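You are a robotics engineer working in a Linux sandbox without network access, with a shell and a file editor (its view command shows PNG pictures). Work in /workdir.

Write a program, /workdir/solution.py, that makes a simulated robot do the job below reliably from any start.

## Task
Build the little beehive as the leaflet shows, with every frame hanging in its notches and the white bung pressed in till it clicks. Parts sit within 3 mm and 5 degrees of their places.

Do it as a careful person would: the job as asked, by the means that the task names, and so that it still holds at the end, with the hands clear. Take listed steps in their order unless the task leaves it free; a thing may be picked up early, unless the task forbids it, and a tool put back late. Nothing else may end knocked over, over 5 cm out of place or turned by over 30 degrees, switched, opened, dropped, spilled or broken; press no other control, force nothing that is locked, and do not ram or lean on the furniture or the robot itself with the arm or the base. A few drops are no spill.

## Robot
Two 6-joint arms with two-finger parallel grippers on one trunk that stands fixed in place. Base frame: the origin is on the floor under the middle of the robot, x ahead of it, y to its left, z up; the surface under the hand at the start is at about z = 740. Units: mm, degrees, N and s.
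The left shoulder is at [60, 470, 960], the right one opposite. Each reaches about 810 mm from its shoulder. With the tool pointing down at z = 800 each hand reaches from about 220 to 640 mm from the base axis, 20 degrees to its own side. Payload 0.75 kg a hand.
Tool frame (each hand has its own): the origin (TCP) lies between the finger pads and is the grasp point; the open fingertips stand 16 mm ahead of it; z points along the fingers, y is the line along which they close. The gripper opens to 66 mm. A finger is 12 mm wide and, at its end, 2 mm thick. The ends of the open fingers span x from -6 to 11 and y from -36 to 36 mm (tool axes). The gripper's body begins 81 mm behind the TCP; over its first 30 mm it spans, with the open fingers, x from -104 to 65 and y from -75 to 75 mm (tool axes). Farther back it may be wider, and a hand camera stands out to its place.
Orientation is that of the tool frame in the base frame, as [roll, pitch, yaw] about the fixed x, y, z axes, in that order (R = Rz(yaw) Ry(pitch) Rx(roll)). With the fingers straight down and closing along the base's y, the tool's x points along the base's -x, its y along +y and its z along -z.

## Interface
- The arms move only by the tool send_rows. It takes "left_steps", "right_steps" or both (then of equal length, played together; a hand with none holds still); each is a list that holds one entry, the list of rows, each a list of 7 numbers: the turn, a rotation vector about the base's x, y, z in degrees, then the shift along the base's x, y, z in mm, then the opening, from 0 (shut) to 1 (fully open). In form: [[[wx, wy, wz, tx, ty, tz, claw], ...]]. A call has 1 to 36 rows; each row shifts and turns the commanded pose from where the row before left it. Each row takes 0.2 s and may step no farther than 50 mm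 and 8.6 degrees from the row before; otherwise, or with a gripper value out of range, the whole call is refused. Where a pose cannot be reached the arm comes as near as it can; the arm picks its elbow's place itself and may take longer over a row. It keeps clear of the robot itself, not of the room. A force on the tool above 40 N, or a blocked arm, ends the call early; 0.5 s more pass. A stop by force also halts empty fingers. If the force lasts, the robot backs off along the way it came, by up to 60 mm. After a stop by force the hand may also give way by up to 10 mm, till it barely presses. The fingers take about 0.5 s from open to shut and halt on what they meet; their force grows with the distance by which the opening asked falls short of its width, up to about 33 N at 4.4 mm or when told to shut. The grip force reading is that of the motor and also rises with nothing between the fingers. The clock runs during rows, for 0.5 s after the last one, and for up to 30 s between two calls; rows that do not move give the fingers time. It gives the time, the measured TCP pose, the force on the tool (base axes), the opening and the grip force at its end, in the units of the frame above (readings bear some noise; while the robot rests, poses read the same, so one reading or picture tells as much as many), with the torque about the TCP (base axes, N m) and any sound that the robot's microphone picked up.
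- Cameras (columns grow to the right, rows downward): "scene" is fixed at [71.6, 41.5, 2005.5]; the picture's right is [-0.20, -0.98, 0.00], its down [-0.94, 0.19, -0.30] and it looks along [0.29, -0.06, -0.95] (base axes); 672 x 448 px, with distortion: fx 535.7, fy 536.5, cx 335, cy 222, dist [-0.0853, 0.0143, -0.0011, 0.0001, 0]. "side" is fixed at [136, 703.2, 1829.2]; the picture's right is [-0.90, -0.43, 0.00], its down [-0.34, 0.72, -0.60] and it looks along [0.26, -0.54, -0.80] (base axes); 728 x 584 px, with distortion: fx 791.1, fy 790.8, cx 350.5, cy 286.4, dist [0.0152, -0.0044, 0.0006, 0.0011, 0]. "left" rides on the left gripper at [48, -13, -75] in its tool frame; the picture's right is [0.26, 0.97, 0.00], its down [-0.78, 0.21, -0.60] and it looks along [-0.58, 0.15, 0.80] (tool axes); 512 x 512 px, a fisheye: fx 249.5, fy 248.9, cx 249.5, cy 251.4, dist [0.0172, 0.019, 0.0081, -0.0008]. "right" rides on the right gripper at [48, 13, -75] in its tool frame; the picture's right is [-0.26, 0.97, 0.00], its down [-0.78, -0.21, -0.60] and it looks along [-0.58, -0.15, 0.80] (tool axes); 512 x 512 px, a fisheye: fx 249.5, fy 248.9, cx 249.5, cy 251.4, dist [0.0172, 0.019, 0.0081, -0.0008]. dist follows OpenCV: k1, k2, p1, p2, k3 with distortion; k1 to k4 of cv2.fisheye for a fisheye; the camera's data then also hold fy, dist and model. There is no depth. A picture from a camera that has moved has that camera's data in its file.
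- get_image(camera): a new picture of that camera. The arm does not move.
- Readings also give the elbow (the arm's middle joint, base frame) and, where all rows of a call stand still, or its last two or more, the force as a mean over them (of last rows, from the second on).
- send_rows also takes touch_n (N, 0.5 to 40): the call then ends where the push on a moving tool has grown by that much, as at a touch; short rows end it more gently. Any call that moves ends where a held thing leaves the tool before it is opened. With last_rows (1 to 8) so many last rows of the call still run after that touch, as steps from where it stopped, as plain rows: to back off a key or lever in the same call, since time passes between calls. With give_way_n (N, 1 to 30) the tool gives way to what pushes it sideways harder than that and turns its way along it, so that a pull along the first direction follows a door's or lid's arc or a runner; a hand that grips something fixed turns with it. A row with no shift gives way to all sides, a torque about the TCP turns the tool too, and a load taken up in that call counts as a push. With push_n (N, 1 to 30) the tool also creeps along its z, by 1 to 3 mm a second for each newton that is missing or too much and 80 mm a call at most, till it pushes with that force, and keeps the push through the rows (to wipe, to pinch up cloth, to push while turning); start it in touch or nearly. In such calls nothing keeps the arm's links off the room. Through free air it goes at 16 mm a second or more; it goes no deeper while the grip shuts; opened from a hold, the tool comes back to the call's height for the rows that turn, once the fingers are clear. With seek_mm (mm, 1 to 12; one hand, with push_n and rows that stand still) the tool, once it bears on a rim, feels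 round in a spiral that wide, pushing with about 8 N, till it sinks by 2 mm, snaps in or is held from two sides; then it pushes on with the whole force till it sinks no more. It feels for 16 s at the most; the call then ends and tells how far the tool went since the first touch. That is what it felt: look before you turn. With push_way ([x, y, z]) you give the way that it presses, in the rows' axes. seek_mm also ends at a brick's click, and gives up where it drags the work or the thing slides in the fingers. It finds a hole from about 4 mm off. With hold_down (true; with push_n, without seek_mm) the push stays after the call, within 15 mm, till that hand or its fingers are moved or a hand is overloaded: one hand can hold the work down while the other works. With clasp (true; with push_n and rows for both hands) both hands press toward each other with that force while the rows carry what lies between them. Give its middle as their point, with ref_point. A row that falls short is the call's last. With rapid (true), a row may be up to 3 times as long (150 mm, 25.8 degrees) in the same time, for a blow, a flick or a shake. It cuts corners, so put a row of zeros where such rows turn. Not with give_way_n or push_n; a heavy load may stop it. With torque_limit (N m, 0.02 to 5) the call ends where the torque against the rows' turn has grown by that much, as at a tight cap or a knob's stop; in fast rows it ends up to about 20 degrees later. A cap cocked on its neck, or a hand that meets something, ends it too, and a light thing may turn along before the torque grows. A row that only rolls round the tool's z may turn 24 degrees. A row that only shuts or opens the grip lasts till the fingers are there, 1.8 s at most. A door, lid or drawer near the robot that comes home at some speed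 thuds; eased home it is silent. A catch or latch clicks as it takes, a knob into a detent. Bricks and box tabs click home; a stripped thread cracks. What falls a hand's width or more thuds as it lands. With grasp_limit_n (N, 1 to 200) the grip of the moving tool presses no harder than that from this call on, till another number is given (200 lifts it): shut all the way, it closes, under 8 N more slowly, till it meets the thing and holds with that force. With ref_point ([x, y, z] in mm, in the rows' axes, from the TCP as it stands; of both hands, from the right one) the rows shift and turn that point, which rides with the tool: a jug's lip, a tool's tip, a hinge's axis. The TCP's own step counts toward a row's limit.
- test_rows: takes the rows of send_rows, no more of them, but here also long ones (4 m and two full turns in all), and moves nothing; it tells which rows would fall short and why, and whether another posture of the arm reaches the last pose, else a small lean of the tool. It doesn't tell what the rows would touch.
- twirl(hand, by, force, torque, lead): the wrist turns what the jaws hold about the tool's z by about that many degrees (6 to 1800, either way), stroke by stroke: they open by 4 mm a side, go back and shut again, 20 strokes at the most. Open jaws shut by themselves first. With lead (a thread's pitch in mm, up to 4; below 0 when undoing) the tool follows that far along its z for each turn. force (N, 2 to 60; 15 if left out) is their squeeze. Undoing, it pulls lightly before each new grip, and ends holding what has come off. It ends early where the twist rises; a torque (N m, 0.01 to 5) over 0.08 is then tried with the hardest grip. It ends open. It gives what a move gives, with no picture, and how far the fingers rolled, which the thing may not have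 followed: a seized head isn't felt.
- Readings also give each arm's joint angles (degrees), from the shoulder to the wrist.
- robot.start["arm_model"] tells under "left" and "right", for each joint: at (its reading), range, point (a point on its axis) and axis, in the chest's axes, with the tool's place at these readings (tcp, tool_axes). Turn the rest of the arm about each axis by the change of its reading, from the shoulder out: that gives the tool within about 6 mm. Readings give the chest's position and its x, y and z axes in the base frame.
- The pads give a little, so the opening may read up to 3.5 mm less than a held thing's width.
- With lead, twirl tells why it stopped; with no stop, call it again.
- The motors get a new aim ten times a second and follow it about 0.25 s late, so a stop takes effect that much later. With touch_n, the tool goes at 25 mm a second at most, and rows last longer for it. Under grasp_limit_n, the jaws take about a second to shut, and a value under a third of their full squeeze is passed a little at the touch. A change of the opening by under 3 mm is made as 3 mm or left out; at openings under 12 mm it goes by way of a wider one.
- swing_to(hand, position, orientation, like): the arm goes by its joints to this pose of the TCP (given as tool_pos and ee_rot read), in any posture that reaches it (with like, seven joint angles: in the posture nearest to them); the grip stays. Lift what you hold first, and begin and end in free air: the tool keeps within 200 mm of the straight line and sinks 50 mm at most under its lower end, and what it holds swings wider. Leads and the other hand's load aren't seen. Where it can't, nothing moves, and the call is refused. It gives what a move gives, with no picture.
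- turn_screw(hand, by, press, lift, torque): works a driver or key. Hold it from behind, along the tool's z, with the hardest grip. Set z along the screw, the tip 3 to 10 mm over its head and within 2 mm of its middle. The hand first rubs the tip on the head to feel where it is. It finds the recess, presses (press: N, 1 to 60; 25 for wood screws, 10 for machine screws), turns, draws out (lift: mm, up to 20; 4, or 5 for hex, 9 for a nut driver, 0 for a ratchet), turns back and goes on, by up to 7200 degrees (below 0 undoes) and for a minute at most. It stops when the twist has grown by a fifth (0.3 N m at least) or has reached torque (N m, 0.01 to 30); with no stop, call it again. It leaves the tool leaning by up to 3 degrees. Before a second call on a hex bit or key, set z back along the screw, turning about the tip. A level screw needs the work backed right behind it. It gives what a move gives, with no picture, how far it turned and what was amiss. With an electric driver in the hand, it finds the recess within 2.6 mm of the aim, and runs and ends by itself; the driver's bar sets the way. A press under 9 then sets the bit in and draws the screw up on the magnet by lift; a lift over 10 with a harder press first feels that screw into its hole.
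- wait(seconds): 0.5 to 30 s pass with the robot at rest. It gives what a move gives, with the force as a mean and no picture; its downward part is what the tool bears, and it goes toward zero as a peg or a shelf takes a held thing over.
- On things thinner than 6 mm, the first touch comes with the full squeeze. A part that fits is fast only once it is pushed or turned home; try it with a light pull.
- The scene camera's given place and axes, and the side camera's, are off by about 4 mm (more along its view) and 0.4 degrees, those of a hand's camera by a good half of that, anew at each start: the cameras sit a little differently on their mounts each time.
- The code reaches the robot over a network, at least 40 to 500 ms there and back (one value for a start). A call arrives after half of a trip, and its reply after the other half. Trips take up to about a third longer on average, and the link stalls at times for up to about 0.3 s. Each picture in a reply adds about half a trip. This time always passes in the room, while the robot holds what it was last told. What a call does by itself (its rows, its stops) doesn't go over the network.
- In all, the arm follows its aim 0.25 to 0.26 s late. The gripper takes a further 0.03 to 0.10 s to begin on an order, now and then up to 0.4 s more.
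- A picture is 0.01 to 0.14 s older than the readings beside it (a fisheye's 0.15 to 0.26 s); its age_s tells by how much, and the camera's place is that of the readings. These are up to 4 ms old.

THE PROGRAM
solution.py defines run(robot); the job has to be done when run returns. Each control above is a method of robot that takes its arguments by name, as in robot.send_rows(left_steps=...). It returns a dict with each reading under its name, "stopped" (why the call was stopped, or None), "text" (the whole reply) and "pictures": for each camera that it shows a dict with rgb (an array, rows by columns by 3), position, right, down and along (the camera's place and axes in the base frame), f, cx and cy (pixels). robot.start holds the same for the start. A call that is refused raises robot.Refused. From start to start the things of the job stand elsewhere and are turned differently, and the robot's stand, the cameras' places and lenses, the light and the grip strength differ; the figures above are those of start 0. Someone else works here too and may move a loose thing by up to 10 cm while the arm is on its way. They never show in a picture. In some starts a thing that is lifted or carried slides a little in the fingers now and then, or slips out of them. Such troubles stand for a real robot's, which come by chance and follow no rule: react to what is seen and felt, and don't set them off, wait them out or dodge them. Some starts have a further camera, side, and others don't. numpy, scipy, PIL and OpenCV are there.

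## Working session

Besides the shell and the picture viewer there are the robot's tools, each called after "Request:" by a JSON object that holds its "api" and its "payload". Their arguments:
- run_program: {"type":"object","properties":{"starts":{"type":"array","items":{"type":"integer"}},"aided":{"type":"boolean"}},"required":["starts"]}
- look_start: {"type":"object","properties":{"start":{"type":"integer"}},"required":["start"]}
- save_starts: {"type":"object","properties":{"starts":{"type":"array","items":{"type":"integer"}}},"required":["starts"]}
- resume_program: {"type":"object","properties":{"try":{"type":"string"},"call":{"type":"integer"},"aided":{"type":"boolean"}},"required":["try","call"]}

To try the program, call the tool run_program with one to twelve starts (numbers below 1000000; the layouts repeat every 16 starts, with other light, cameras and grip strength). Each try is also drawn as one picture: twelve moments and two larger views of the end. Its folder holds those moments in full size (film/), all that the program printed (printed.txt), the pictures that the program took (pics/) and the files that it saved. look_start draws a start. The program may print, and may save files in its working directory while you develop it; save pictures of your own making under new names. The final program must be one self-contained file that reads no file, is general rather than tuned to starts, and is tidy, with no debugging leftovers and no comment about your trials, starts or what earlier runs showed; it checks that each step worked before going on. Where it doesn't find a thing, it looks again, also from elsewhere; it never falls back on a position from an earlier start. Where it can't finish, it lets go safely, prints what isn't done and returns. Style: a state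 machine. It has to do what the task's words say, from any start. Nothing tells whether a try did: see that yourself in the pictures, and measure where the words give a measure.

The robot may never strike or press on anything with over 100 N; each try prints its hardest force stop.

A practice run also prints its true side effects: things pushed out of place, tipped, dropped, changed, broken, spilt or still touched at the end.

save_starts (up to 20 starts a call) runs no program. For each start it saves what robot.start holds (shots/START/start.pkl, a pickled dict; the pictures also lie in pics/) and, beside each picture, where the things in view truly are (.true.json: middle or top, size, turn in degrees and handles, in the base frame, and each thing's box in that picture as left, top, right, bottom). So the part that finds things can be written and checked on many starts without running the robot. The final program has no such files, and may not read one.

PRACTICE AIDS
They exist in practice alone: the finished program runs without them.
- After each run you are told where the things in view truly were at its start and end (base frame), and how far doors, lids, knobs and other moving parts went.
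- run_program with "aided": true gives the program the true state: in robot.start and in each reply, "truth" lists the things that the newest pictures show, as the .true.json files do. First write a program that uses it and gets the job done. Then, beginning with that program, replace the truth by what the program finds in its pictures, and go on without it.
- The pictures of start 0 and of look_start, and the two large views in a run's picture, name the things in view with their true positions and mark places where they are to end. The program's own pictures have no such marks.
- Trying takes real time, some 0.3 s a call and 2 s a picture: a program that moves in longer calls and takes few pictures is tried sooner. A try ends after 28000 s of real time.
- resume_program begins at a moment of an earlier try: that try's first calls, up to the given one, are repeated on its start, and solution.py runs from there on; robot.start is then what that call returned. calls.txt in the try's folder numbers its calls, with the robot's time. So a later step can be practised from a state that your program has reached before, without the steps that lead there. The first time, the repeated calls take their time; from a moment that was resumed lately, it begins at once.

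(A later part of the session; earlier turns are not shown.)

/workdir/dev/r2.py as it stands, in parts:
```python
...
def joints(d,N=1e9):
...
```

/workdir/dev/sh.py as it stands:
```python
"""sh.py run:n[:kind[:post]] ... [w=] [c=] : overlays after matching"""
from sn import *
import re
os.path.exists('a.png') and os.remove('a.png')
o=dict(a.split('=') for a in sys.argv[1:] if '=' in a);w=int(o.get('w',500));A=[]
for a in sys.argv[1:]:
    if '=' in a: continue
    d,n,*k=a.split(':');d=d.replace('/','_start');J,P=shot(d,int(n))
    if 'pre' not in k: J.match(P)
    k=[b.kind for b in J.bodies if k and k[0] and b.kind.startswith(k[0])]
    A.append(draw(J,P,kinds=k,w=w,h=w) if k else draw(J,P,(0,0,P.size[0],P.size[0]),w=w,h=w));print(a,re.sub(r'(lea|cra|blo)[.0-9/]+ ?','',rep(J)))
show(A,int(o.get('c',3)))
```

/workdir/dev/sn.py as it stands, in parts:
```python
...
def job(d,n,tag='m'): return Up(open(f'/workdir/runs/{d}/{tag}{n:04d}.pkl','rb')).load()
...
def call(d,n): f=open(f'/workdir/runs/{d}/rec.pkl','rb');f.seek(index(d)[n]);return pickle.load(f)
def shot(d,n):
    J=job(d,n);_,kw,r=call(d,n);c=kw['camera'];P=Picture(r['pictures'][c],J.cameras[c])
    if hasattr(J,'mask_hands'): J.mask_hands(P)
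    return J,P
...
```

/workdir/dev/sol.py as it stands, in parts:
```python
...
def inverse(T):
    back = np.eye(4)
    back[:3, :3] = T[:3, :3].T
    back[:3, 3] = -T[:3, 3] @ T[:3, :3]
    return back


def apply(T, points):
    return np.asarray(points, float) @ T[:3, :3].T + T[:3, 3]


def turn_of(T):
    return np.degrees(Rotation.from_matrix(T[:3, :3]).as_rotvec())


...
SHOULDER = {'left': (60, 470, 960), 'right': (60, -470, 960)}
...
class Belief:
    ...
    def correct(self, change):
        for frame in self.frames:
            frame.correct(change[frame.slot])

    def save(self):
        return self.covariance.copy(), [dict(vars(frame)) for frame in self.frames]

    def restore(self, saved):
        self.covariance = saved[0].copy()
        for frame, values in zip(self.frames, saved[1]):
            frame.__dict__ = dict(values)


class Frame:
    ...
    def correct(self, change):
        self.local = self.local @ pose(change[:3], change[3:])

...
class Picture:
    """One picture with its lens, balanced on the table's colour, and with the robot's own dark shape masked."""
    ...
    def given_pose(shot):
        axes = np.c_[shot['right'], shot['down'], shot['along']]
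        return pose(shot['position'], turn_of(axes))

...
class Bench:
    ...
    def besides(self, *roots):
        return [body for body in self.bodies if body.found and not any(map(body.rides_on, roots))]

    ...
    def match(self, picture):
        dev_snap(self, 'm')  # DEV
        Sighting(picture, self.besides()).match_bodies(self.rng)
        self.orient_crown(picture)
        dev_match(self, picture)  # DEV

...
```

```bash
cd /workdir/dev && export OMP_NUM_THREADS=1 OPENBLAS_NUM_THREADS=1 && cat > t.py <<'E'
from sn import *
import glob,time
d='013_start49'
def overall(J): B=J.besides();return sum(b.match*b.shown for b in B)/max(sum(b.shown for b in B),1)
for n in (6,):
    J,P=shot(d,n);a=J.arms[1];b=J.belief.save();rng=np.random.default_rng(0);t=time.time()
    for i in range(12):
        J.belief.restore(b);g=rng.normal(0,(0,0,0,3,3,3))*(i>2);a.joints.correct(g);J.match(P);print(g[3:],a.joints.error,round(overall(J),2))
    print(time.time()-t)
for d in sorted(glob.glob('../runs/01[13]*')):
    f=sorted(glob.glob(d+'/m0*.pkl'))[-1];J=job(d[8:],int(f[-8:-4]));print(d[8:],*[(a.joints.error,(a.shoulder.local[:3,3]-SHOULDER[a.side])) for a in J.arms])
E
python3 t.py | sed -E 's/array//g; s/ +/ /g; s/,//g'; ./lg 013_start55 0 40 a | cut -c1-130;
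```

```text
[ 0.0 -0.0 0.0] [0.0 0.0 0.0 0.0 0.0 0.0] 0.13
[-0.0 -0.0 0.0] [ 1.7 0.1 -1.1 -1.7 -3.6 -1.2] 0.51
[-0.0 -0.0 -0.0] [ 1.7 0.1 -1.1 -1.7 -3.6 -1.3] 0.51
[ 4.1 -2.0 1.1] [ 0.0 0.0 0.0 4.1 -2.0 1.1] 0.14
[-2.8 -1.4 0.7] [ 1.6 0.0 -0.9 -1.9 -3.8 -1.2] 0.49
[1.6 0.6 1.1] [0.0 0.0 0.0 1.6 0.6 1.1] 0.13
[ 4.5 -3.8 4.5] [ 0.0 0.0 0.0 4.5 -3.8 4.5] 0.14
[-0.9 4.4 5.9] [ 0.0 0.0 0.0 -0.9 4.4 5.9] 0.11
[-3.6 -0.0 2.0] [ 0.0 0.0 0.0 -3.6 -0.0 2.0] 0.11
[ 2.1 -3.6 -2.0] [ 0.0 0.0 0.0 2.1 -3.6 -2.0] 0.13
[-1.5 1.0 -0.8] [ 0.0 0.0 0.0 -1.5 1.0 -0.8] 0.12
[-6.6 0.2 2.1] [ 0.0 0.0 0.0 -6.6 0.2 2.1] 0.12
3.0079145431518555
011_start1 (([-0.3 0.3 -0.7 -0.0 -1.6 -2.9]) ([-8.8 4.1 -0.6])) (([ 0.3 0.2 -0.7 -1.9 -3.3 -0.7]) ([-19.2 4.9 0.4]))
011_start13 (([ 0.3 0.1 0.0 -1.2 1.3 -0.7]) ([6.5 6.6 0.2])) (([-0.3 0.1 -0.0 0.9 -1.7 2.6]) ([-5.5 3.7 -1.1]))
011_start3 (([-1.7 0.2 -0.3 2.5 -0.1 0.6]) ([6.2 1.6 0.3])) (([-0.5 0.0 -0.1 -1.4 -0.3 -2.7]) ([-7.8 4.1 1.0]))
011_start4 (([ 0.2 0.1 -0.4 -2.6 -2.2 -2.0]) ([-2.2 5.3 -0.3])) (([-1.5 1.0 -0.3 2.7 -1.2 -6.5]) ([-9.3 -0.4 0.9]))
011_start6 (([ 0.5 0.4 0.0 -1.3 2.3 -0.9]) ([-10.6 7.6 1.6])) (([ 0.9 -0.2 -0.2 -2.5 0.2 2.1]) ([-16.0 5.9 0.8]))
011_start9 (([ 1.3 0.3 -0.3 -3.5 0.7 0.2]) ([0.6 5.6 0.5])) (([ 0.4 0.2 -0.4 -0.7 1.6 1.7]) ([7.6 1.8 0.1]))
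013_start48 (([ 0.9 -0.1 -0.0 -2.1 0.0 1.2]) ([-22.8 3.4 1.0])) (([ 0.6 0.0 0.0 -1.0 -1.6 4.3]) ([-23.2 1.7 0.3]))
013_start49 (([ 1.2 1.1 -1.2 0.1 -1.6 -3.2]) ([-11.6 6.8 0.4])) (([ 0.2 0.1 -0.0 -1.9 -3.8 -1.3]) ([ -6.5 -12.6 3.3]))
013_start55 (([-0.8 0.4 0.1 2.6 0.5 2.1]) ([14.5 5.5 -0.6])) (([-0.6 -0.2 -0.2 1.9 0.5 0.1]) ([14.2 5.3 0.6]))
013_start62 (([-0.7 0.0 0.1 3.5 -0.9 3.4]) ([-5.3 -1.3 0.1])) (([ 0.5 0.2 -0.0 -0.3 -0.9 2.5]) ([ 0.1 1.5 -0.7]))
0 == survey None
3 BADFIND crown board [.58, .57, .55, .55, .55] [145.6 330.9 .0 .0 .0 20.7]
3 look scene lea.9 roo.5 rac.8 sid.8 sid.9 end.7 ent.6 fee.7 flo.8 blo.7 gat.6 bun1.0
4 BADFIND crown board [.6, .61, .45, .45, .41] [-753.8 363.1 .0 .0 .0 45.1]
4 look side lea.8 roo.6 rac.6 sid.8 sid.9 end.7 ent.7 cra.2 fra.1 fra.4 exc.5 fee.7 flo.8 blo.7 gat.5 bun.9
6 look left lea.4 roo.5 rac.7 sid.5 sid.6 end.3 ent.5 cra.2 fra.5 fra.6 fra.6 fra.5 exc.1 fee.4 flo.7
6 look left lea.4 roo.5 rac.7 sid.5 sid.6 end.4 ent.5 cra.7 fra.7 fra.9 fra.8 fra.8 exc.1 fee.4 flo.7
8 look left lea.4 roo.4 rac.7 sid.7 sid.7 end.3 ent.5 cra.5 fra.7 exc.6 fee.2 flo.7 blo.7 gat.7
10 look left lea.2 rac.4 sid.1 sid.1 end.6 ent.9 cra.5 fra.5 fra.5 fra.4 fra.5 exc.7 flo.6 blo.6 gat.6 bun.7
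12 look left lea.0 roo.1 rac.6 sid.0 sid.0 end.4 ent.4 cra.7 flo.6 blo.7 gat.2 bun.7
14 look right lea.1 roo.6 rac.6 end.6 fee.8 flo.8 blo.7 gat.3 bun.8
16 look right lea.1 rac.7 sid.6 sid.4 end.4 ent.5 cra.9 fee.7 flo.7 blo.8 gat.7 bun.7
18 look right roo.9
21 look scene lea.9 roo.4 rac.8 sid.8 sid.9 end.7 ent.6 cra.9 fra.6 fra.7 fra.7 fra.6 exc.4 cro.9 fee.7 flo.8 blo.7 gat.5 bun1.0
23 look right lea.0 roo.7 rac.6 sid.7 end.6 ent.5 cro.8 flo.7
23 == choose None
24 look scene lea.9 roo.4 rac.8 sid.8 sid.9 end.8 ent.6 cra.8 fra.6 fra.7 fra.7 fra.6 exc.4 cro.9 fee.7 flo.7 blo.7 gat.6 bun1.0
24 == set_aside feeder
24 == take feeder right grip [.6 .0 88.1] tilt 10 lean 0 slide 0 cost .3
26 look right lea.1 roo.9 rac.3 cra.7 cro.7 fee.7 flo.8 blo.6 gat.6
33 look right lea.2 roo.3 rac.2 end.4 cro.7 fee.4 flo.5 blo.6 bun.0
33 look right lea.2 roo.3 rac.2 end.4 cro.8 fee.4 flo.5 blo.6 bun.0
33 TROUBLE the feeder is not where it was
33 == recover feeder
36 == choose feeder
38 look right lea.1 roo.5 rac.6 end.6 cro.7 fee.8 flo.8 blo.7 gat.5 bun.8
39 look scene lea.9 roo.4 rac.8 sid.8 sid.9 end.7 ent.6 cra.8 fra.6 fra.7 fra.7 fra.6 exc.4 cro.9 fee.6 flo.8 blo.7 gat.6 bun1.0
39 plan 83 [608.3 -103.2 -164.5] sid->(558,-103,-59) end->(588,-63,-164) ent->(578,-73,1) gat->(598,-113,-37) fee->(588,-73,-149)
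39 == slide_hive side wall
```

```bash
cd /workdir/dev && export OMP_NUM_THREADS=1 OPENBLAS_NUM_THREADS=1 && cat > t.py <<'E'
from sn import *
import glob,time
for d in sorted(glob.glob('../runs/01[13]*')):
    fs=sorted(glob.glob(d+'/m0*.pkl'));d=d[8:];G=Picture.given_pose(call(d,0)[2]['pictures']['scene']);o=[]
    for f in (fs[12],fs[-1]):
        J=job(d,int(f[-8:-4]));C=J.cameras['scene'].local;p=(500,0,740)
        o+=[apply(C@inverse(G),p)-p,np.mean([a.shoulder.local[:3,3] for a in J.arms],0)-(60,0,960)]
    print(d,*o,turn_of(C@inverse(G)))
E
python3 t.py | sed -E 's/array//g; s/ +/ /g; s/,//g'; python3 sh.py 013/55:3 013/55:12 013/55:33 013/55:298 013/55:319 013/49:14 >/dev/null
```

```text
011_start1 [-0.8 -1.6 -4.1] [-8.4 2.8 -1.1] [-2.0 -1.9 -4.1] [-14.0 4.5 -0.1] [-0.2 -0.4 -0.5]
011_start13 [-2.5 -2.4 -0.2] [-0.7 4.7 -0.1] [-2.7 -2.7 0.1] [ 0.5 5.2 -0.5] [-0.1 0.1 -0.1]
011_start3 [-1.5 -1.9 2.4] [0.5 1.2 0.3] [-2.9 -3.2 3.0] [-0.8 2.9 0.7] [-0.0 0.4 -0.8]
011_start4 [-2.2 -1.3 -2.5] [-3.4 0.5 0.1] [-4.1 -2.3 -2.6] [-5.8 2.4 0.3] [-0.1 -0.0 -0.8]
011_start6 [-0.2 -2.2 -3.7] [-10.1 3.6 -0.8] [-1.2 -2.9 -1.9] [-13.3 6.7 1.2] [-0.2 -0.5 -0.1]
011_start9 [-0.1 -1.5 -9.4] [3.0 1.3 0.2] [ 0.3 -2.6 -9.0] [4.1 3.7 0.3] [-0.0 0.4 -0.3]
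013_start48 [-6.0 0.1 5.8] [-15.3 2.4 0.2] [-10.2 1.7 7.7] [-23.0 2.5 0.7] [ 0.1 -0.1 -0.1]
013_start49 [ 0.5 -0.0 -0.4] [-7.4 -3.6 0.8] [ 0.1 -0.3 0.5] [-9.0 -2.9 1.9] [-0.3 0.1 0.9]
013_start55 [-0.6 -2.2 -7.3] [13.2 3.4 0.7] [-0.6 -2.7 -4.9] [14.4 5.4 0.0] [-0.4 0.1 -0.4]
013_start62 [-2.9 1.5 2.0] [-0.5 -0.6 0.3] [-3.5 1.6 2.2] [-2.6 0.1 -0.3] [0.2 0.1 0.5]
```

View /workdir/dev/a.png

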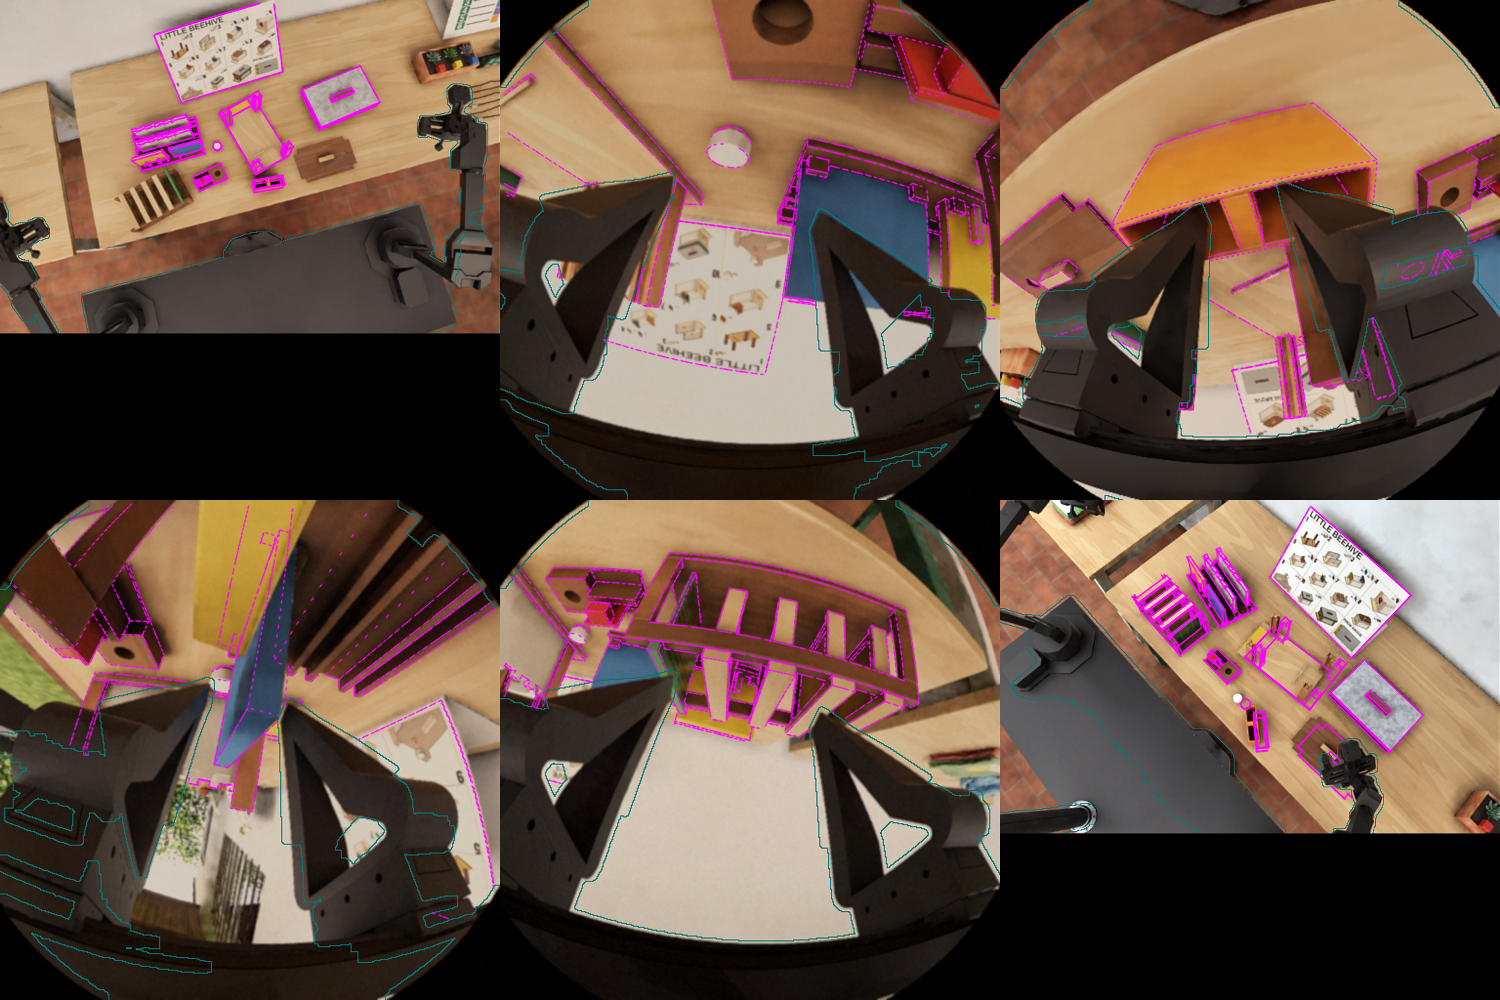

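```bash
cd /workdir; wc -l src/*.py dev/*.py; cat src/a_base.py src/b_kit.py
```

```text
    88 src/a_base.py
   189 src/b_kit.py
   147 src/c_belief.py
   291 src/d_sight.py
   136 src/e_find.py
   234 src/f_arm.py
   147 src/g_grips.py
   162 src/h_plan.py
   249 src/i_bench.py
   148 src/j_hands.py
   278 src/k_job.py
    16 dev/b1.py
    41 dev/b2.py
    16 dev/c1.py
    28 dev/d1.py
    28 dev/d2.py
     8 dev/d3.py
     4 dev/e1.py
    12 dev/e2.py
    24 dev/e3.py
    30 dev/e4.py
     8 dev/e5.py
    45 dev/e6.py
     7 dev/ed.py
    19 dev/f1.py
     7 dev/f2.py
   109 dev/fit0.py
    28 dev/g1.py
    17 dev/g2.py
    40 dev/g3.py
    33 dev/geo0.py
    21 dev/k1.py
    22 dev/k2.py
    37 dev/kin.py
    16 dev/l1.py
     3 dev/m2.py
     6 dev/mk.py
    42 dev/mod0.py
    11 dev/mont.py
    38 dev/mot0.py
     9 dev/ov.py
     8 dev/p1.py
    37 dev/p2.py
    29 dev/pl.py
    20 dev/plot.py
    11 dev/r1.py
    24 dev/r2.py
    24 dev/r3.py
     9 dev/r4.py
    21 dev/r5.py
    26 dev/r6.py
    22 dev/r7.py
    18 dev/rec.py
     8 dev/rp.py
    12 dev/sh.py
    74 dev/sim.py
    29 dev/slice.py
    10 dev/sm.py
    30 dev/sn.py
  2069 dev/sol.py
     8 dev/t.py
    12 dev/t1.py
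    15 dev/t2.py
    14 dev/t3.py
    12 dev/t4.py
    29 dev/t5.py
    15 dev/tab.py
    85 dev/tail.py
     8 dev/v.py
    11 dev/z.py
    11 dev/zoom.py
  5495 total
"""Builds the little beehive with two arms, in the order of its leaflet.

Pictures are matched against box models of the kit. One Kalman filter holds where every part is and how far the
arms and cameras are from their readings. The hive is slid over the table to where an arm can reach the next seat,
each part is steered into its seat by sight, and it is checked there before the next one is taken.
Units: mm, degrees, N.
"""
import collections
import functools
import itertools

import cv2
import numpy as np
from scipy import linalg, ndimage, sparse
from scipy.sparse import csgraph
from scipy.spatial.transform import Rotation

norm = np.linalg.norm


# ---------------------------------------------------------------------------------------------------- geometry

def pose(shift=(0, 0, 0), turn=(0, 0, 0)):
    """The 4 x 4 pose with this position and this rotation vector."""
    T = np.eye(4)
    T[:3, :3] = cv2.Rodrigues(np.radians(np.array(turn, float)))[0]
    T[:3, 3] = shift
    return T


def at(x=0, y=0, z=0, yaw=0):
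    return pose((x, y, z), (0, 0, yaw))


def turned(x=0, y=0, z=0):
    return pose(turn=(x, y, z))


def inverse(T):
    back = np.eye(4)
    back[:3, :3] = T[:3, :3].T
    back[:3, 3] = -T[:3, 3] @ T[:3, :3]
    return back


def apply(T, points):
    return np.asarray(points, float) @ T[:3, :3].T + T[:3, 3]


def turn_of(T):
    return np.degrees(Rotation.from_matrix(T[:3, :3]).as_rotvec())


def yaw_of(T):
    return np.degrees(np.arctan2(T[1, 0], T[0, 0]))


def flat(T, height):
    return at(*T[:2, 3], height, yaw_of(T))


def wrap(angle):
    return (angle + 180) % 360 - 180


def unit(v):
    return v / (norm(v, axis=-1, keepdims=True) + 1e-12)


def between(A, B, part):
    """The pose that lies this part of the way from A to B."""
    step = inverse(A) @ B
    return A @ pose(part * step[:3, 3], part * turn_of(step))


def apart(A, B):
    """Distance and angle between two poses."""
    step = inverse(A) @ B
    return norm(step[:3, 3]), norm(turn_of(step))


def adjoint(T):
    """Takes a small shift and turn in the axes of T to the same motion in the outer axes."""
    x, y, z = np.radians(T[:3, 3])
    A = np.zeros((6, 6))
    A[:3, :3] = A[3:, 3:] = T[:3, :3]
    A[:3, 3:] = np.array([[0, -z, y], [z, 0, -x], [-y, x, 0]]) @ T[:3, :3]
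    return A


# ---------------------------------------------------------------------------------------------------- the kit

TABLE_Z = 740.0

# Colours from shade to full light, in a picture that is balanced on the table's middle colour.
PALETTE = {
    'table': ((140, 108, 75), (200, 165, 120), (222, 193, 150)),
    'pine': ((160, 127, 90), (213, 182, 137), (230, 203, 160)),
    'lime': ((130, 100, 65), (223, 194, 152), (255, 235, 200)),
    'cedar': ((77, 44, 25), (154, 102, 67), (210, 158, 118)),
    'walnut': ((26, 14, 9), (95, 64, 45), (160, 118, 92)),
    'wax': ((35, 22, 4), (100, 72, 22), (212, 177, 69)),
    'yellow': ((120, 85, 18), (222, 190, 67), (252, 228, 102)),
    'orange': ((35, 8, 3), (177, 88, 31), (248, 165, 85)),
    'red': ((86, 19, 11), (184, 58, 49), (225, 110, 103)),
    'green': ((25, 40, 14), (55, 105, 52), (105, 178, 110)),
    'bottle': ((30, 48, 31), (46, 72, 50), (72, 104, 78)),
    'blue': ((36, 60, 90), (61, 104, 152), (112, 166, 220)),
    'white': ((120, 113, 100), (197, 191, 179), (270, 272, 265)),
    'zinc': ((140, 143, 150), (190, 196, 203), (221, 228, 236)),
    'steel': ((70, 50, 15), (150, 118, 40), (200, 190, 170)),
    'robot': ((10, 10, 10), (40, 40, 40), (80, 80, 82)),
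}
MATERIALS = list(PALETTE)
BACKGROUND = len(MATERIALS)

FRAME_NOTCHES = (24, -10, -44, -78)
EXCLUDER_NOTCH, HOLE_X = 48, 76
FLOOR_TOP, WALL_TOP, POST_TOP = 12, 112, 138


def box(material, x, y, z, mirror='', round_=False):
    """A box (or upright cylinder) and its mirror images. Each span is (from, to) or a half width."""
    boxes = [np.array([(-v, v) if np.isscalar(v) else sorted(v) for v in (x, y, z)], float)]
    for axis in map('xy'.index, mirror):
        boxes += [np.where(np.arange(3)[:, None] == axis, -b[:, ::-1], b) for b in boxes]
    return [(MATERIALS.index(material) if material else BACKGROUND, b, round_) for b in boxes]


def side_wall():
    notches = [(x, 9.9) for x in FRAME_NOTCHES] + [(EXCLUDER_NOTCH, 4.9)]
    ends = sorted([-100.4, 100.4] + [x + side * half for x, half in notches for side in (-1, 1)])
    return [box('white', 100.4, 5, (0, 91.6))] + [box('white', ends[i:i + 2], 5, (91.6, 100)) for i in range(0, 12, 2)]


def wall_rack():
    def rails(x, y, mirror=''):
        return [box('walnut', x, (y + side * 5.8, y + side * 11.9), (8, 19.6), mirror) for side in (-1, 1)]
    return [box('walnut', 124, 74.3, (0, 8)), *rails(124, 0), *rails(124, 52),
            *rails((16, 31), -52, 'x'), *rails((105, 120), -52, 'x')]


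POST = (FLOOR_TOP, POST_TOP - 0.6)
MODELS = {
    'floor': [box('pine', (-158.8, 118.7), 73.7, (1.5, FLOOR_TOP)),
              box('cedar', (95.3, 118.7), (67.6, 73.7), POST, 'xy'),
              box('cedar', (112.6, 118.7), (50.3, 67.6), POST, 'xy'),
              box('cedar', (101.4, 112.6), (56.4, 67.6), POST, 'xy'),
              box('cedar', (95.3, 101.4), (50.3, 56.4), POST, 'xy'),
              box('pine', (54.7, 58.6), 40, (FLOOR_TOP, FLOOR_TOP + 5)),
              box('yellow', (-157, -123.3), 50, (FLOOR_TOP, FLOOR_TOP + 0.3))],
    'side wall': side_wall(),
    'end wall': [box('blue', 56, 5, (0, 100))],
    'entrance wall': [box('yellow', 56, 5, (12, 100)), box('yellow', (15.5, 56), 5, (0, 12), 'x'),
                      box('steel', (20.7, 24.8), (-10, -5), (0, 35), 'x'),
                      box('steel', (16, 24.8), (-12.4, -10), (0, 35), 'x')],
    'gate': [box('red', 19.8, 2, (0, 52)), box('red', 11.6, (-21, -2), (40.2, 51.5)),
             box('robot', 5.5, (-2.05, 0), (0, 6.5))],
    'feeder': [box('orange', (14.2, 16.8), 54, (0, 84), 'x'), box('orange', 14.2, (51.4, 54), (0, 84), 'y'),
               box('orange', 14.2, 5, (68, 84)), box('orange', 14.2, 51.4, (0, 3))],
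    'excluder': [box('green', 4, 67, (-8, 0)), box('green', 1.5, 54.7, (-98, -8))],
    'frame': [box('lime', 9.1, 67, (-8, 0)), box('lime', 7.7, (46, 52.6), (-85, -8), 'y'),
              box('lime', 4.7, 46, (-85, -78.5)), box('wax', 2, 46, (-78.5, -8))],
    'crown board': [box('walnut', 112, 49, (0, 5.8)), box('walnut', 94, (49, 67), (0, 5.8), 'y'),
                    box('lime', 29.4, 7.9, (5.8, 21.6)), box(None, (65, 87), 11, (5, 5.85), round_=True)],
    'bung': [box('white', 15, 15, (6.5, 19.6), round_=True), box('white', 10.2, 10.2, (0.2, 6.5), round_=True)],
    'roof': [box('bottle', (121, 127.4), 82.5, (0, 26), 'x'), box('bottle', 121, (76, 82.5), (0, 26), 'y'),
             box('zinc', 127.4, 82.5, (26, 37)), box('cedar', 44, 8.4, (37, 55))],
    'rack': wall_rack(),
    'cradle': [box('walnut', 114.5, 66.7, (0, 7.5)), box('walnut', 114.5, (57.3, 66.7), (86.2, 102), 'y'),
               box('walnut', (100, 114.5), (57.3, 66.7), (7.5, 86.2), 'xy')],
    'block': [box('walnut', 57.4, 30, (0, 2.5)), box('walnut', (2.5, 57.4), 30, (2.5, 18)),
              box('walnut', (-57.4, 2.5), (2.6, 11.6), (2.5, 25.8), 'y')],
    'leaflet': [box('white', (0, 298), 209, (-2, 0))],
    'table': [box('table', (100, 1200), 1200, (TABLE_Z - 100, TABLE_Z))],
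}


class Shape:
    """A union of boxes and upright cylinders, with sample points on its edges and faces."""
    EDGE_STEP = 2.5

    def __init__(self, groups):
        materials, spans, rounds = zip(*itertools.chain(*groups))
        self.material, self.round = np.array(materials), np.array(rounds)
        self.low, self.high = np.array(spans).transpose(2, 0, 1)
        self.middle, self.half = (self.low + self.high) / 2, (self.high - self.low) / 2
        self.bounds = np.array([self.low.min(0), self.high.max(0)])
        self.corners = np.array(list(itertools.product(*self.bounds.T)))
        self.edge, self.tangent = self.sample_edges()
        self.rank = np.arange(len(self.edge)) * 0.618034 % 1

    def sample_edges(self):
        points, tangents = [], []
        for middle, half, is_round in zip(self.middle, self.half, self.round):
            if is_round:
                a = np.linspace(0, 2 * np.pi, 36, endpoint=False)
                for end in (-1, 1):
                    points.append(middle + half * np.c_[np.cos(a), np.sin(a), np.full(36, end)])
                    tangents.append(np.c_[-np.sin(a), np.cos(a), np.zeros(36)])
                continue
            for axis, u, v in itertools.product(range(3), (-1, 1), (-1, 1)):
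                n = round(2 * half[axis] / self.EDGE_STEP)
                line = np.c_[np.linspace(-1, 1, 2 * n + 1)[1::2], np.full(n, u), np.full(n, v)]
                points.append(middle + half * np.roll(line, axis, 1))
                tangents.append(np.tile(np.eye(3)[axis], (n, 1)))
        points, tangents = np.vstack(points), np.vstack(tangents)
        u = np.cross(tangents, np.where(abs(tangents[:, 2:]) > 0.5, [1, 0, 0], [0, 0, 1]))
        v = np.cross(tangents, u)
        around = [self.material_at(points + 0.2 * (i * u + j * v)) for i, j in ((1, 1), (1, -1), (-1, -1), (-1, 1))]
        a, b, c, d = around
        real = ~((a == b) & (c == d) | (a == d) & (b == c)) & (np.min(around, 0) < 0)
        return points[real], tangents[real]

    def distances(self, points):
        """Signed distance of each point from each solid."""
        out = abs(points[:, None] - self.middle)
        out[:, self.round, 0] = norm(out[:, self.round, :2], axis=2)
        out[:, self.round, 1] = 0
        out -= self.half
        return norm(np.maximum(out, 0), axis=2) + np.minimum(out.max(2), 0)

    def material_at(self, points):
        inside = self.distances(points)[:, ::-1] < 0
        return np.where(inside.any(1), self.material[::-1][inside.argmax(1)], -1)

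    def cast(self, origin, rays):
        """The rays that pass the bounds: their indices, depths, and the materials and face axes that they hit."""
        def slabs(scale, low, high):
            near, far = 0, np.inf
            for axis in range(3):
                a, b = low[:, axis, None] * scale[axis], high[:, axis, None] * scale[axis]
                near, far = np.maximum(near, np.minimum(a, b)), np.minimum(far, np.maximum(a, b))
            return near, far

        scale = np.ascontiguousarray(1 / (rays.T + 1e-12), np.float32)
        low, high = np.float32(self.low - origin), np.float32(self.high - origin)
        index = np.flatnonzero(np.less(*slabs(scale, low.min(0)[None], high.max(0)[None])))
        scale = scale.take(index, 1)
        near, far = slabs(scale, low, high)
        for i in np.flatnonzero(self.round):
            flat, off = rays[index, :2], (origin - self.middle[i])[:2]
            a, b = (flat * flat).sum(1) + 1e-12, flat @ off
            root = np.sqrt(np.maximum(b * b - a * (off @ off - self.half[i, 0] ** 2), 0))
            near[i], far[i] = np.maximum(near[i], (-b - root) / a), np.minimum(far[i], (root - b) / a)
        near[near >= far] = np.inf
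        solid = near.argmin(0)
        face = np.minimum(low[solid] * scale.T, high[solid] * scale.T).argmax(1)
        return index, near.min(0), self.material[solid], face


@functools.lru_cache(None)
def shape_of(kind):
    return Shape(MODELS[kind])


def cast(rays, placed):
    """Depth, body number, material and face that rays from the origin hit among (shape, pose) pairs."""
    depth = np.full(len(rays), np.inf)
    body, material, face = (np.full(len(rays), v) for v in (-1, BACKGROUND, -1))
    for number, (shape, T) in enumerate(placed):
        index, d, m, f = shape.cast(inverse(T)[:3, 3], rays @ T[:3, :3])
        nearer = d < depth[index]
        index = index[nearer]
        depth[index], body[index], material[index], face[index] = d[nearer], number, m[nearer], f[nearer]
    return depth, body, material, face


def clearance(points, placed, limit=30.0):
    """The least distance, up to the limit, of points from (shape, pose) pairs; below zero inside one."""
    for shape, T in placed:
        local = (points - T[:3, 3]) @ T[:3, :3]
        reach = max(limit, 0)
        local = local[((local > shape.bounds[0] - reach) & (local < shape.bounds[1] + reach)).all(1)]
        if len(local):
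            limit = min(limit, shape.distances(local).min())
    return limit
```

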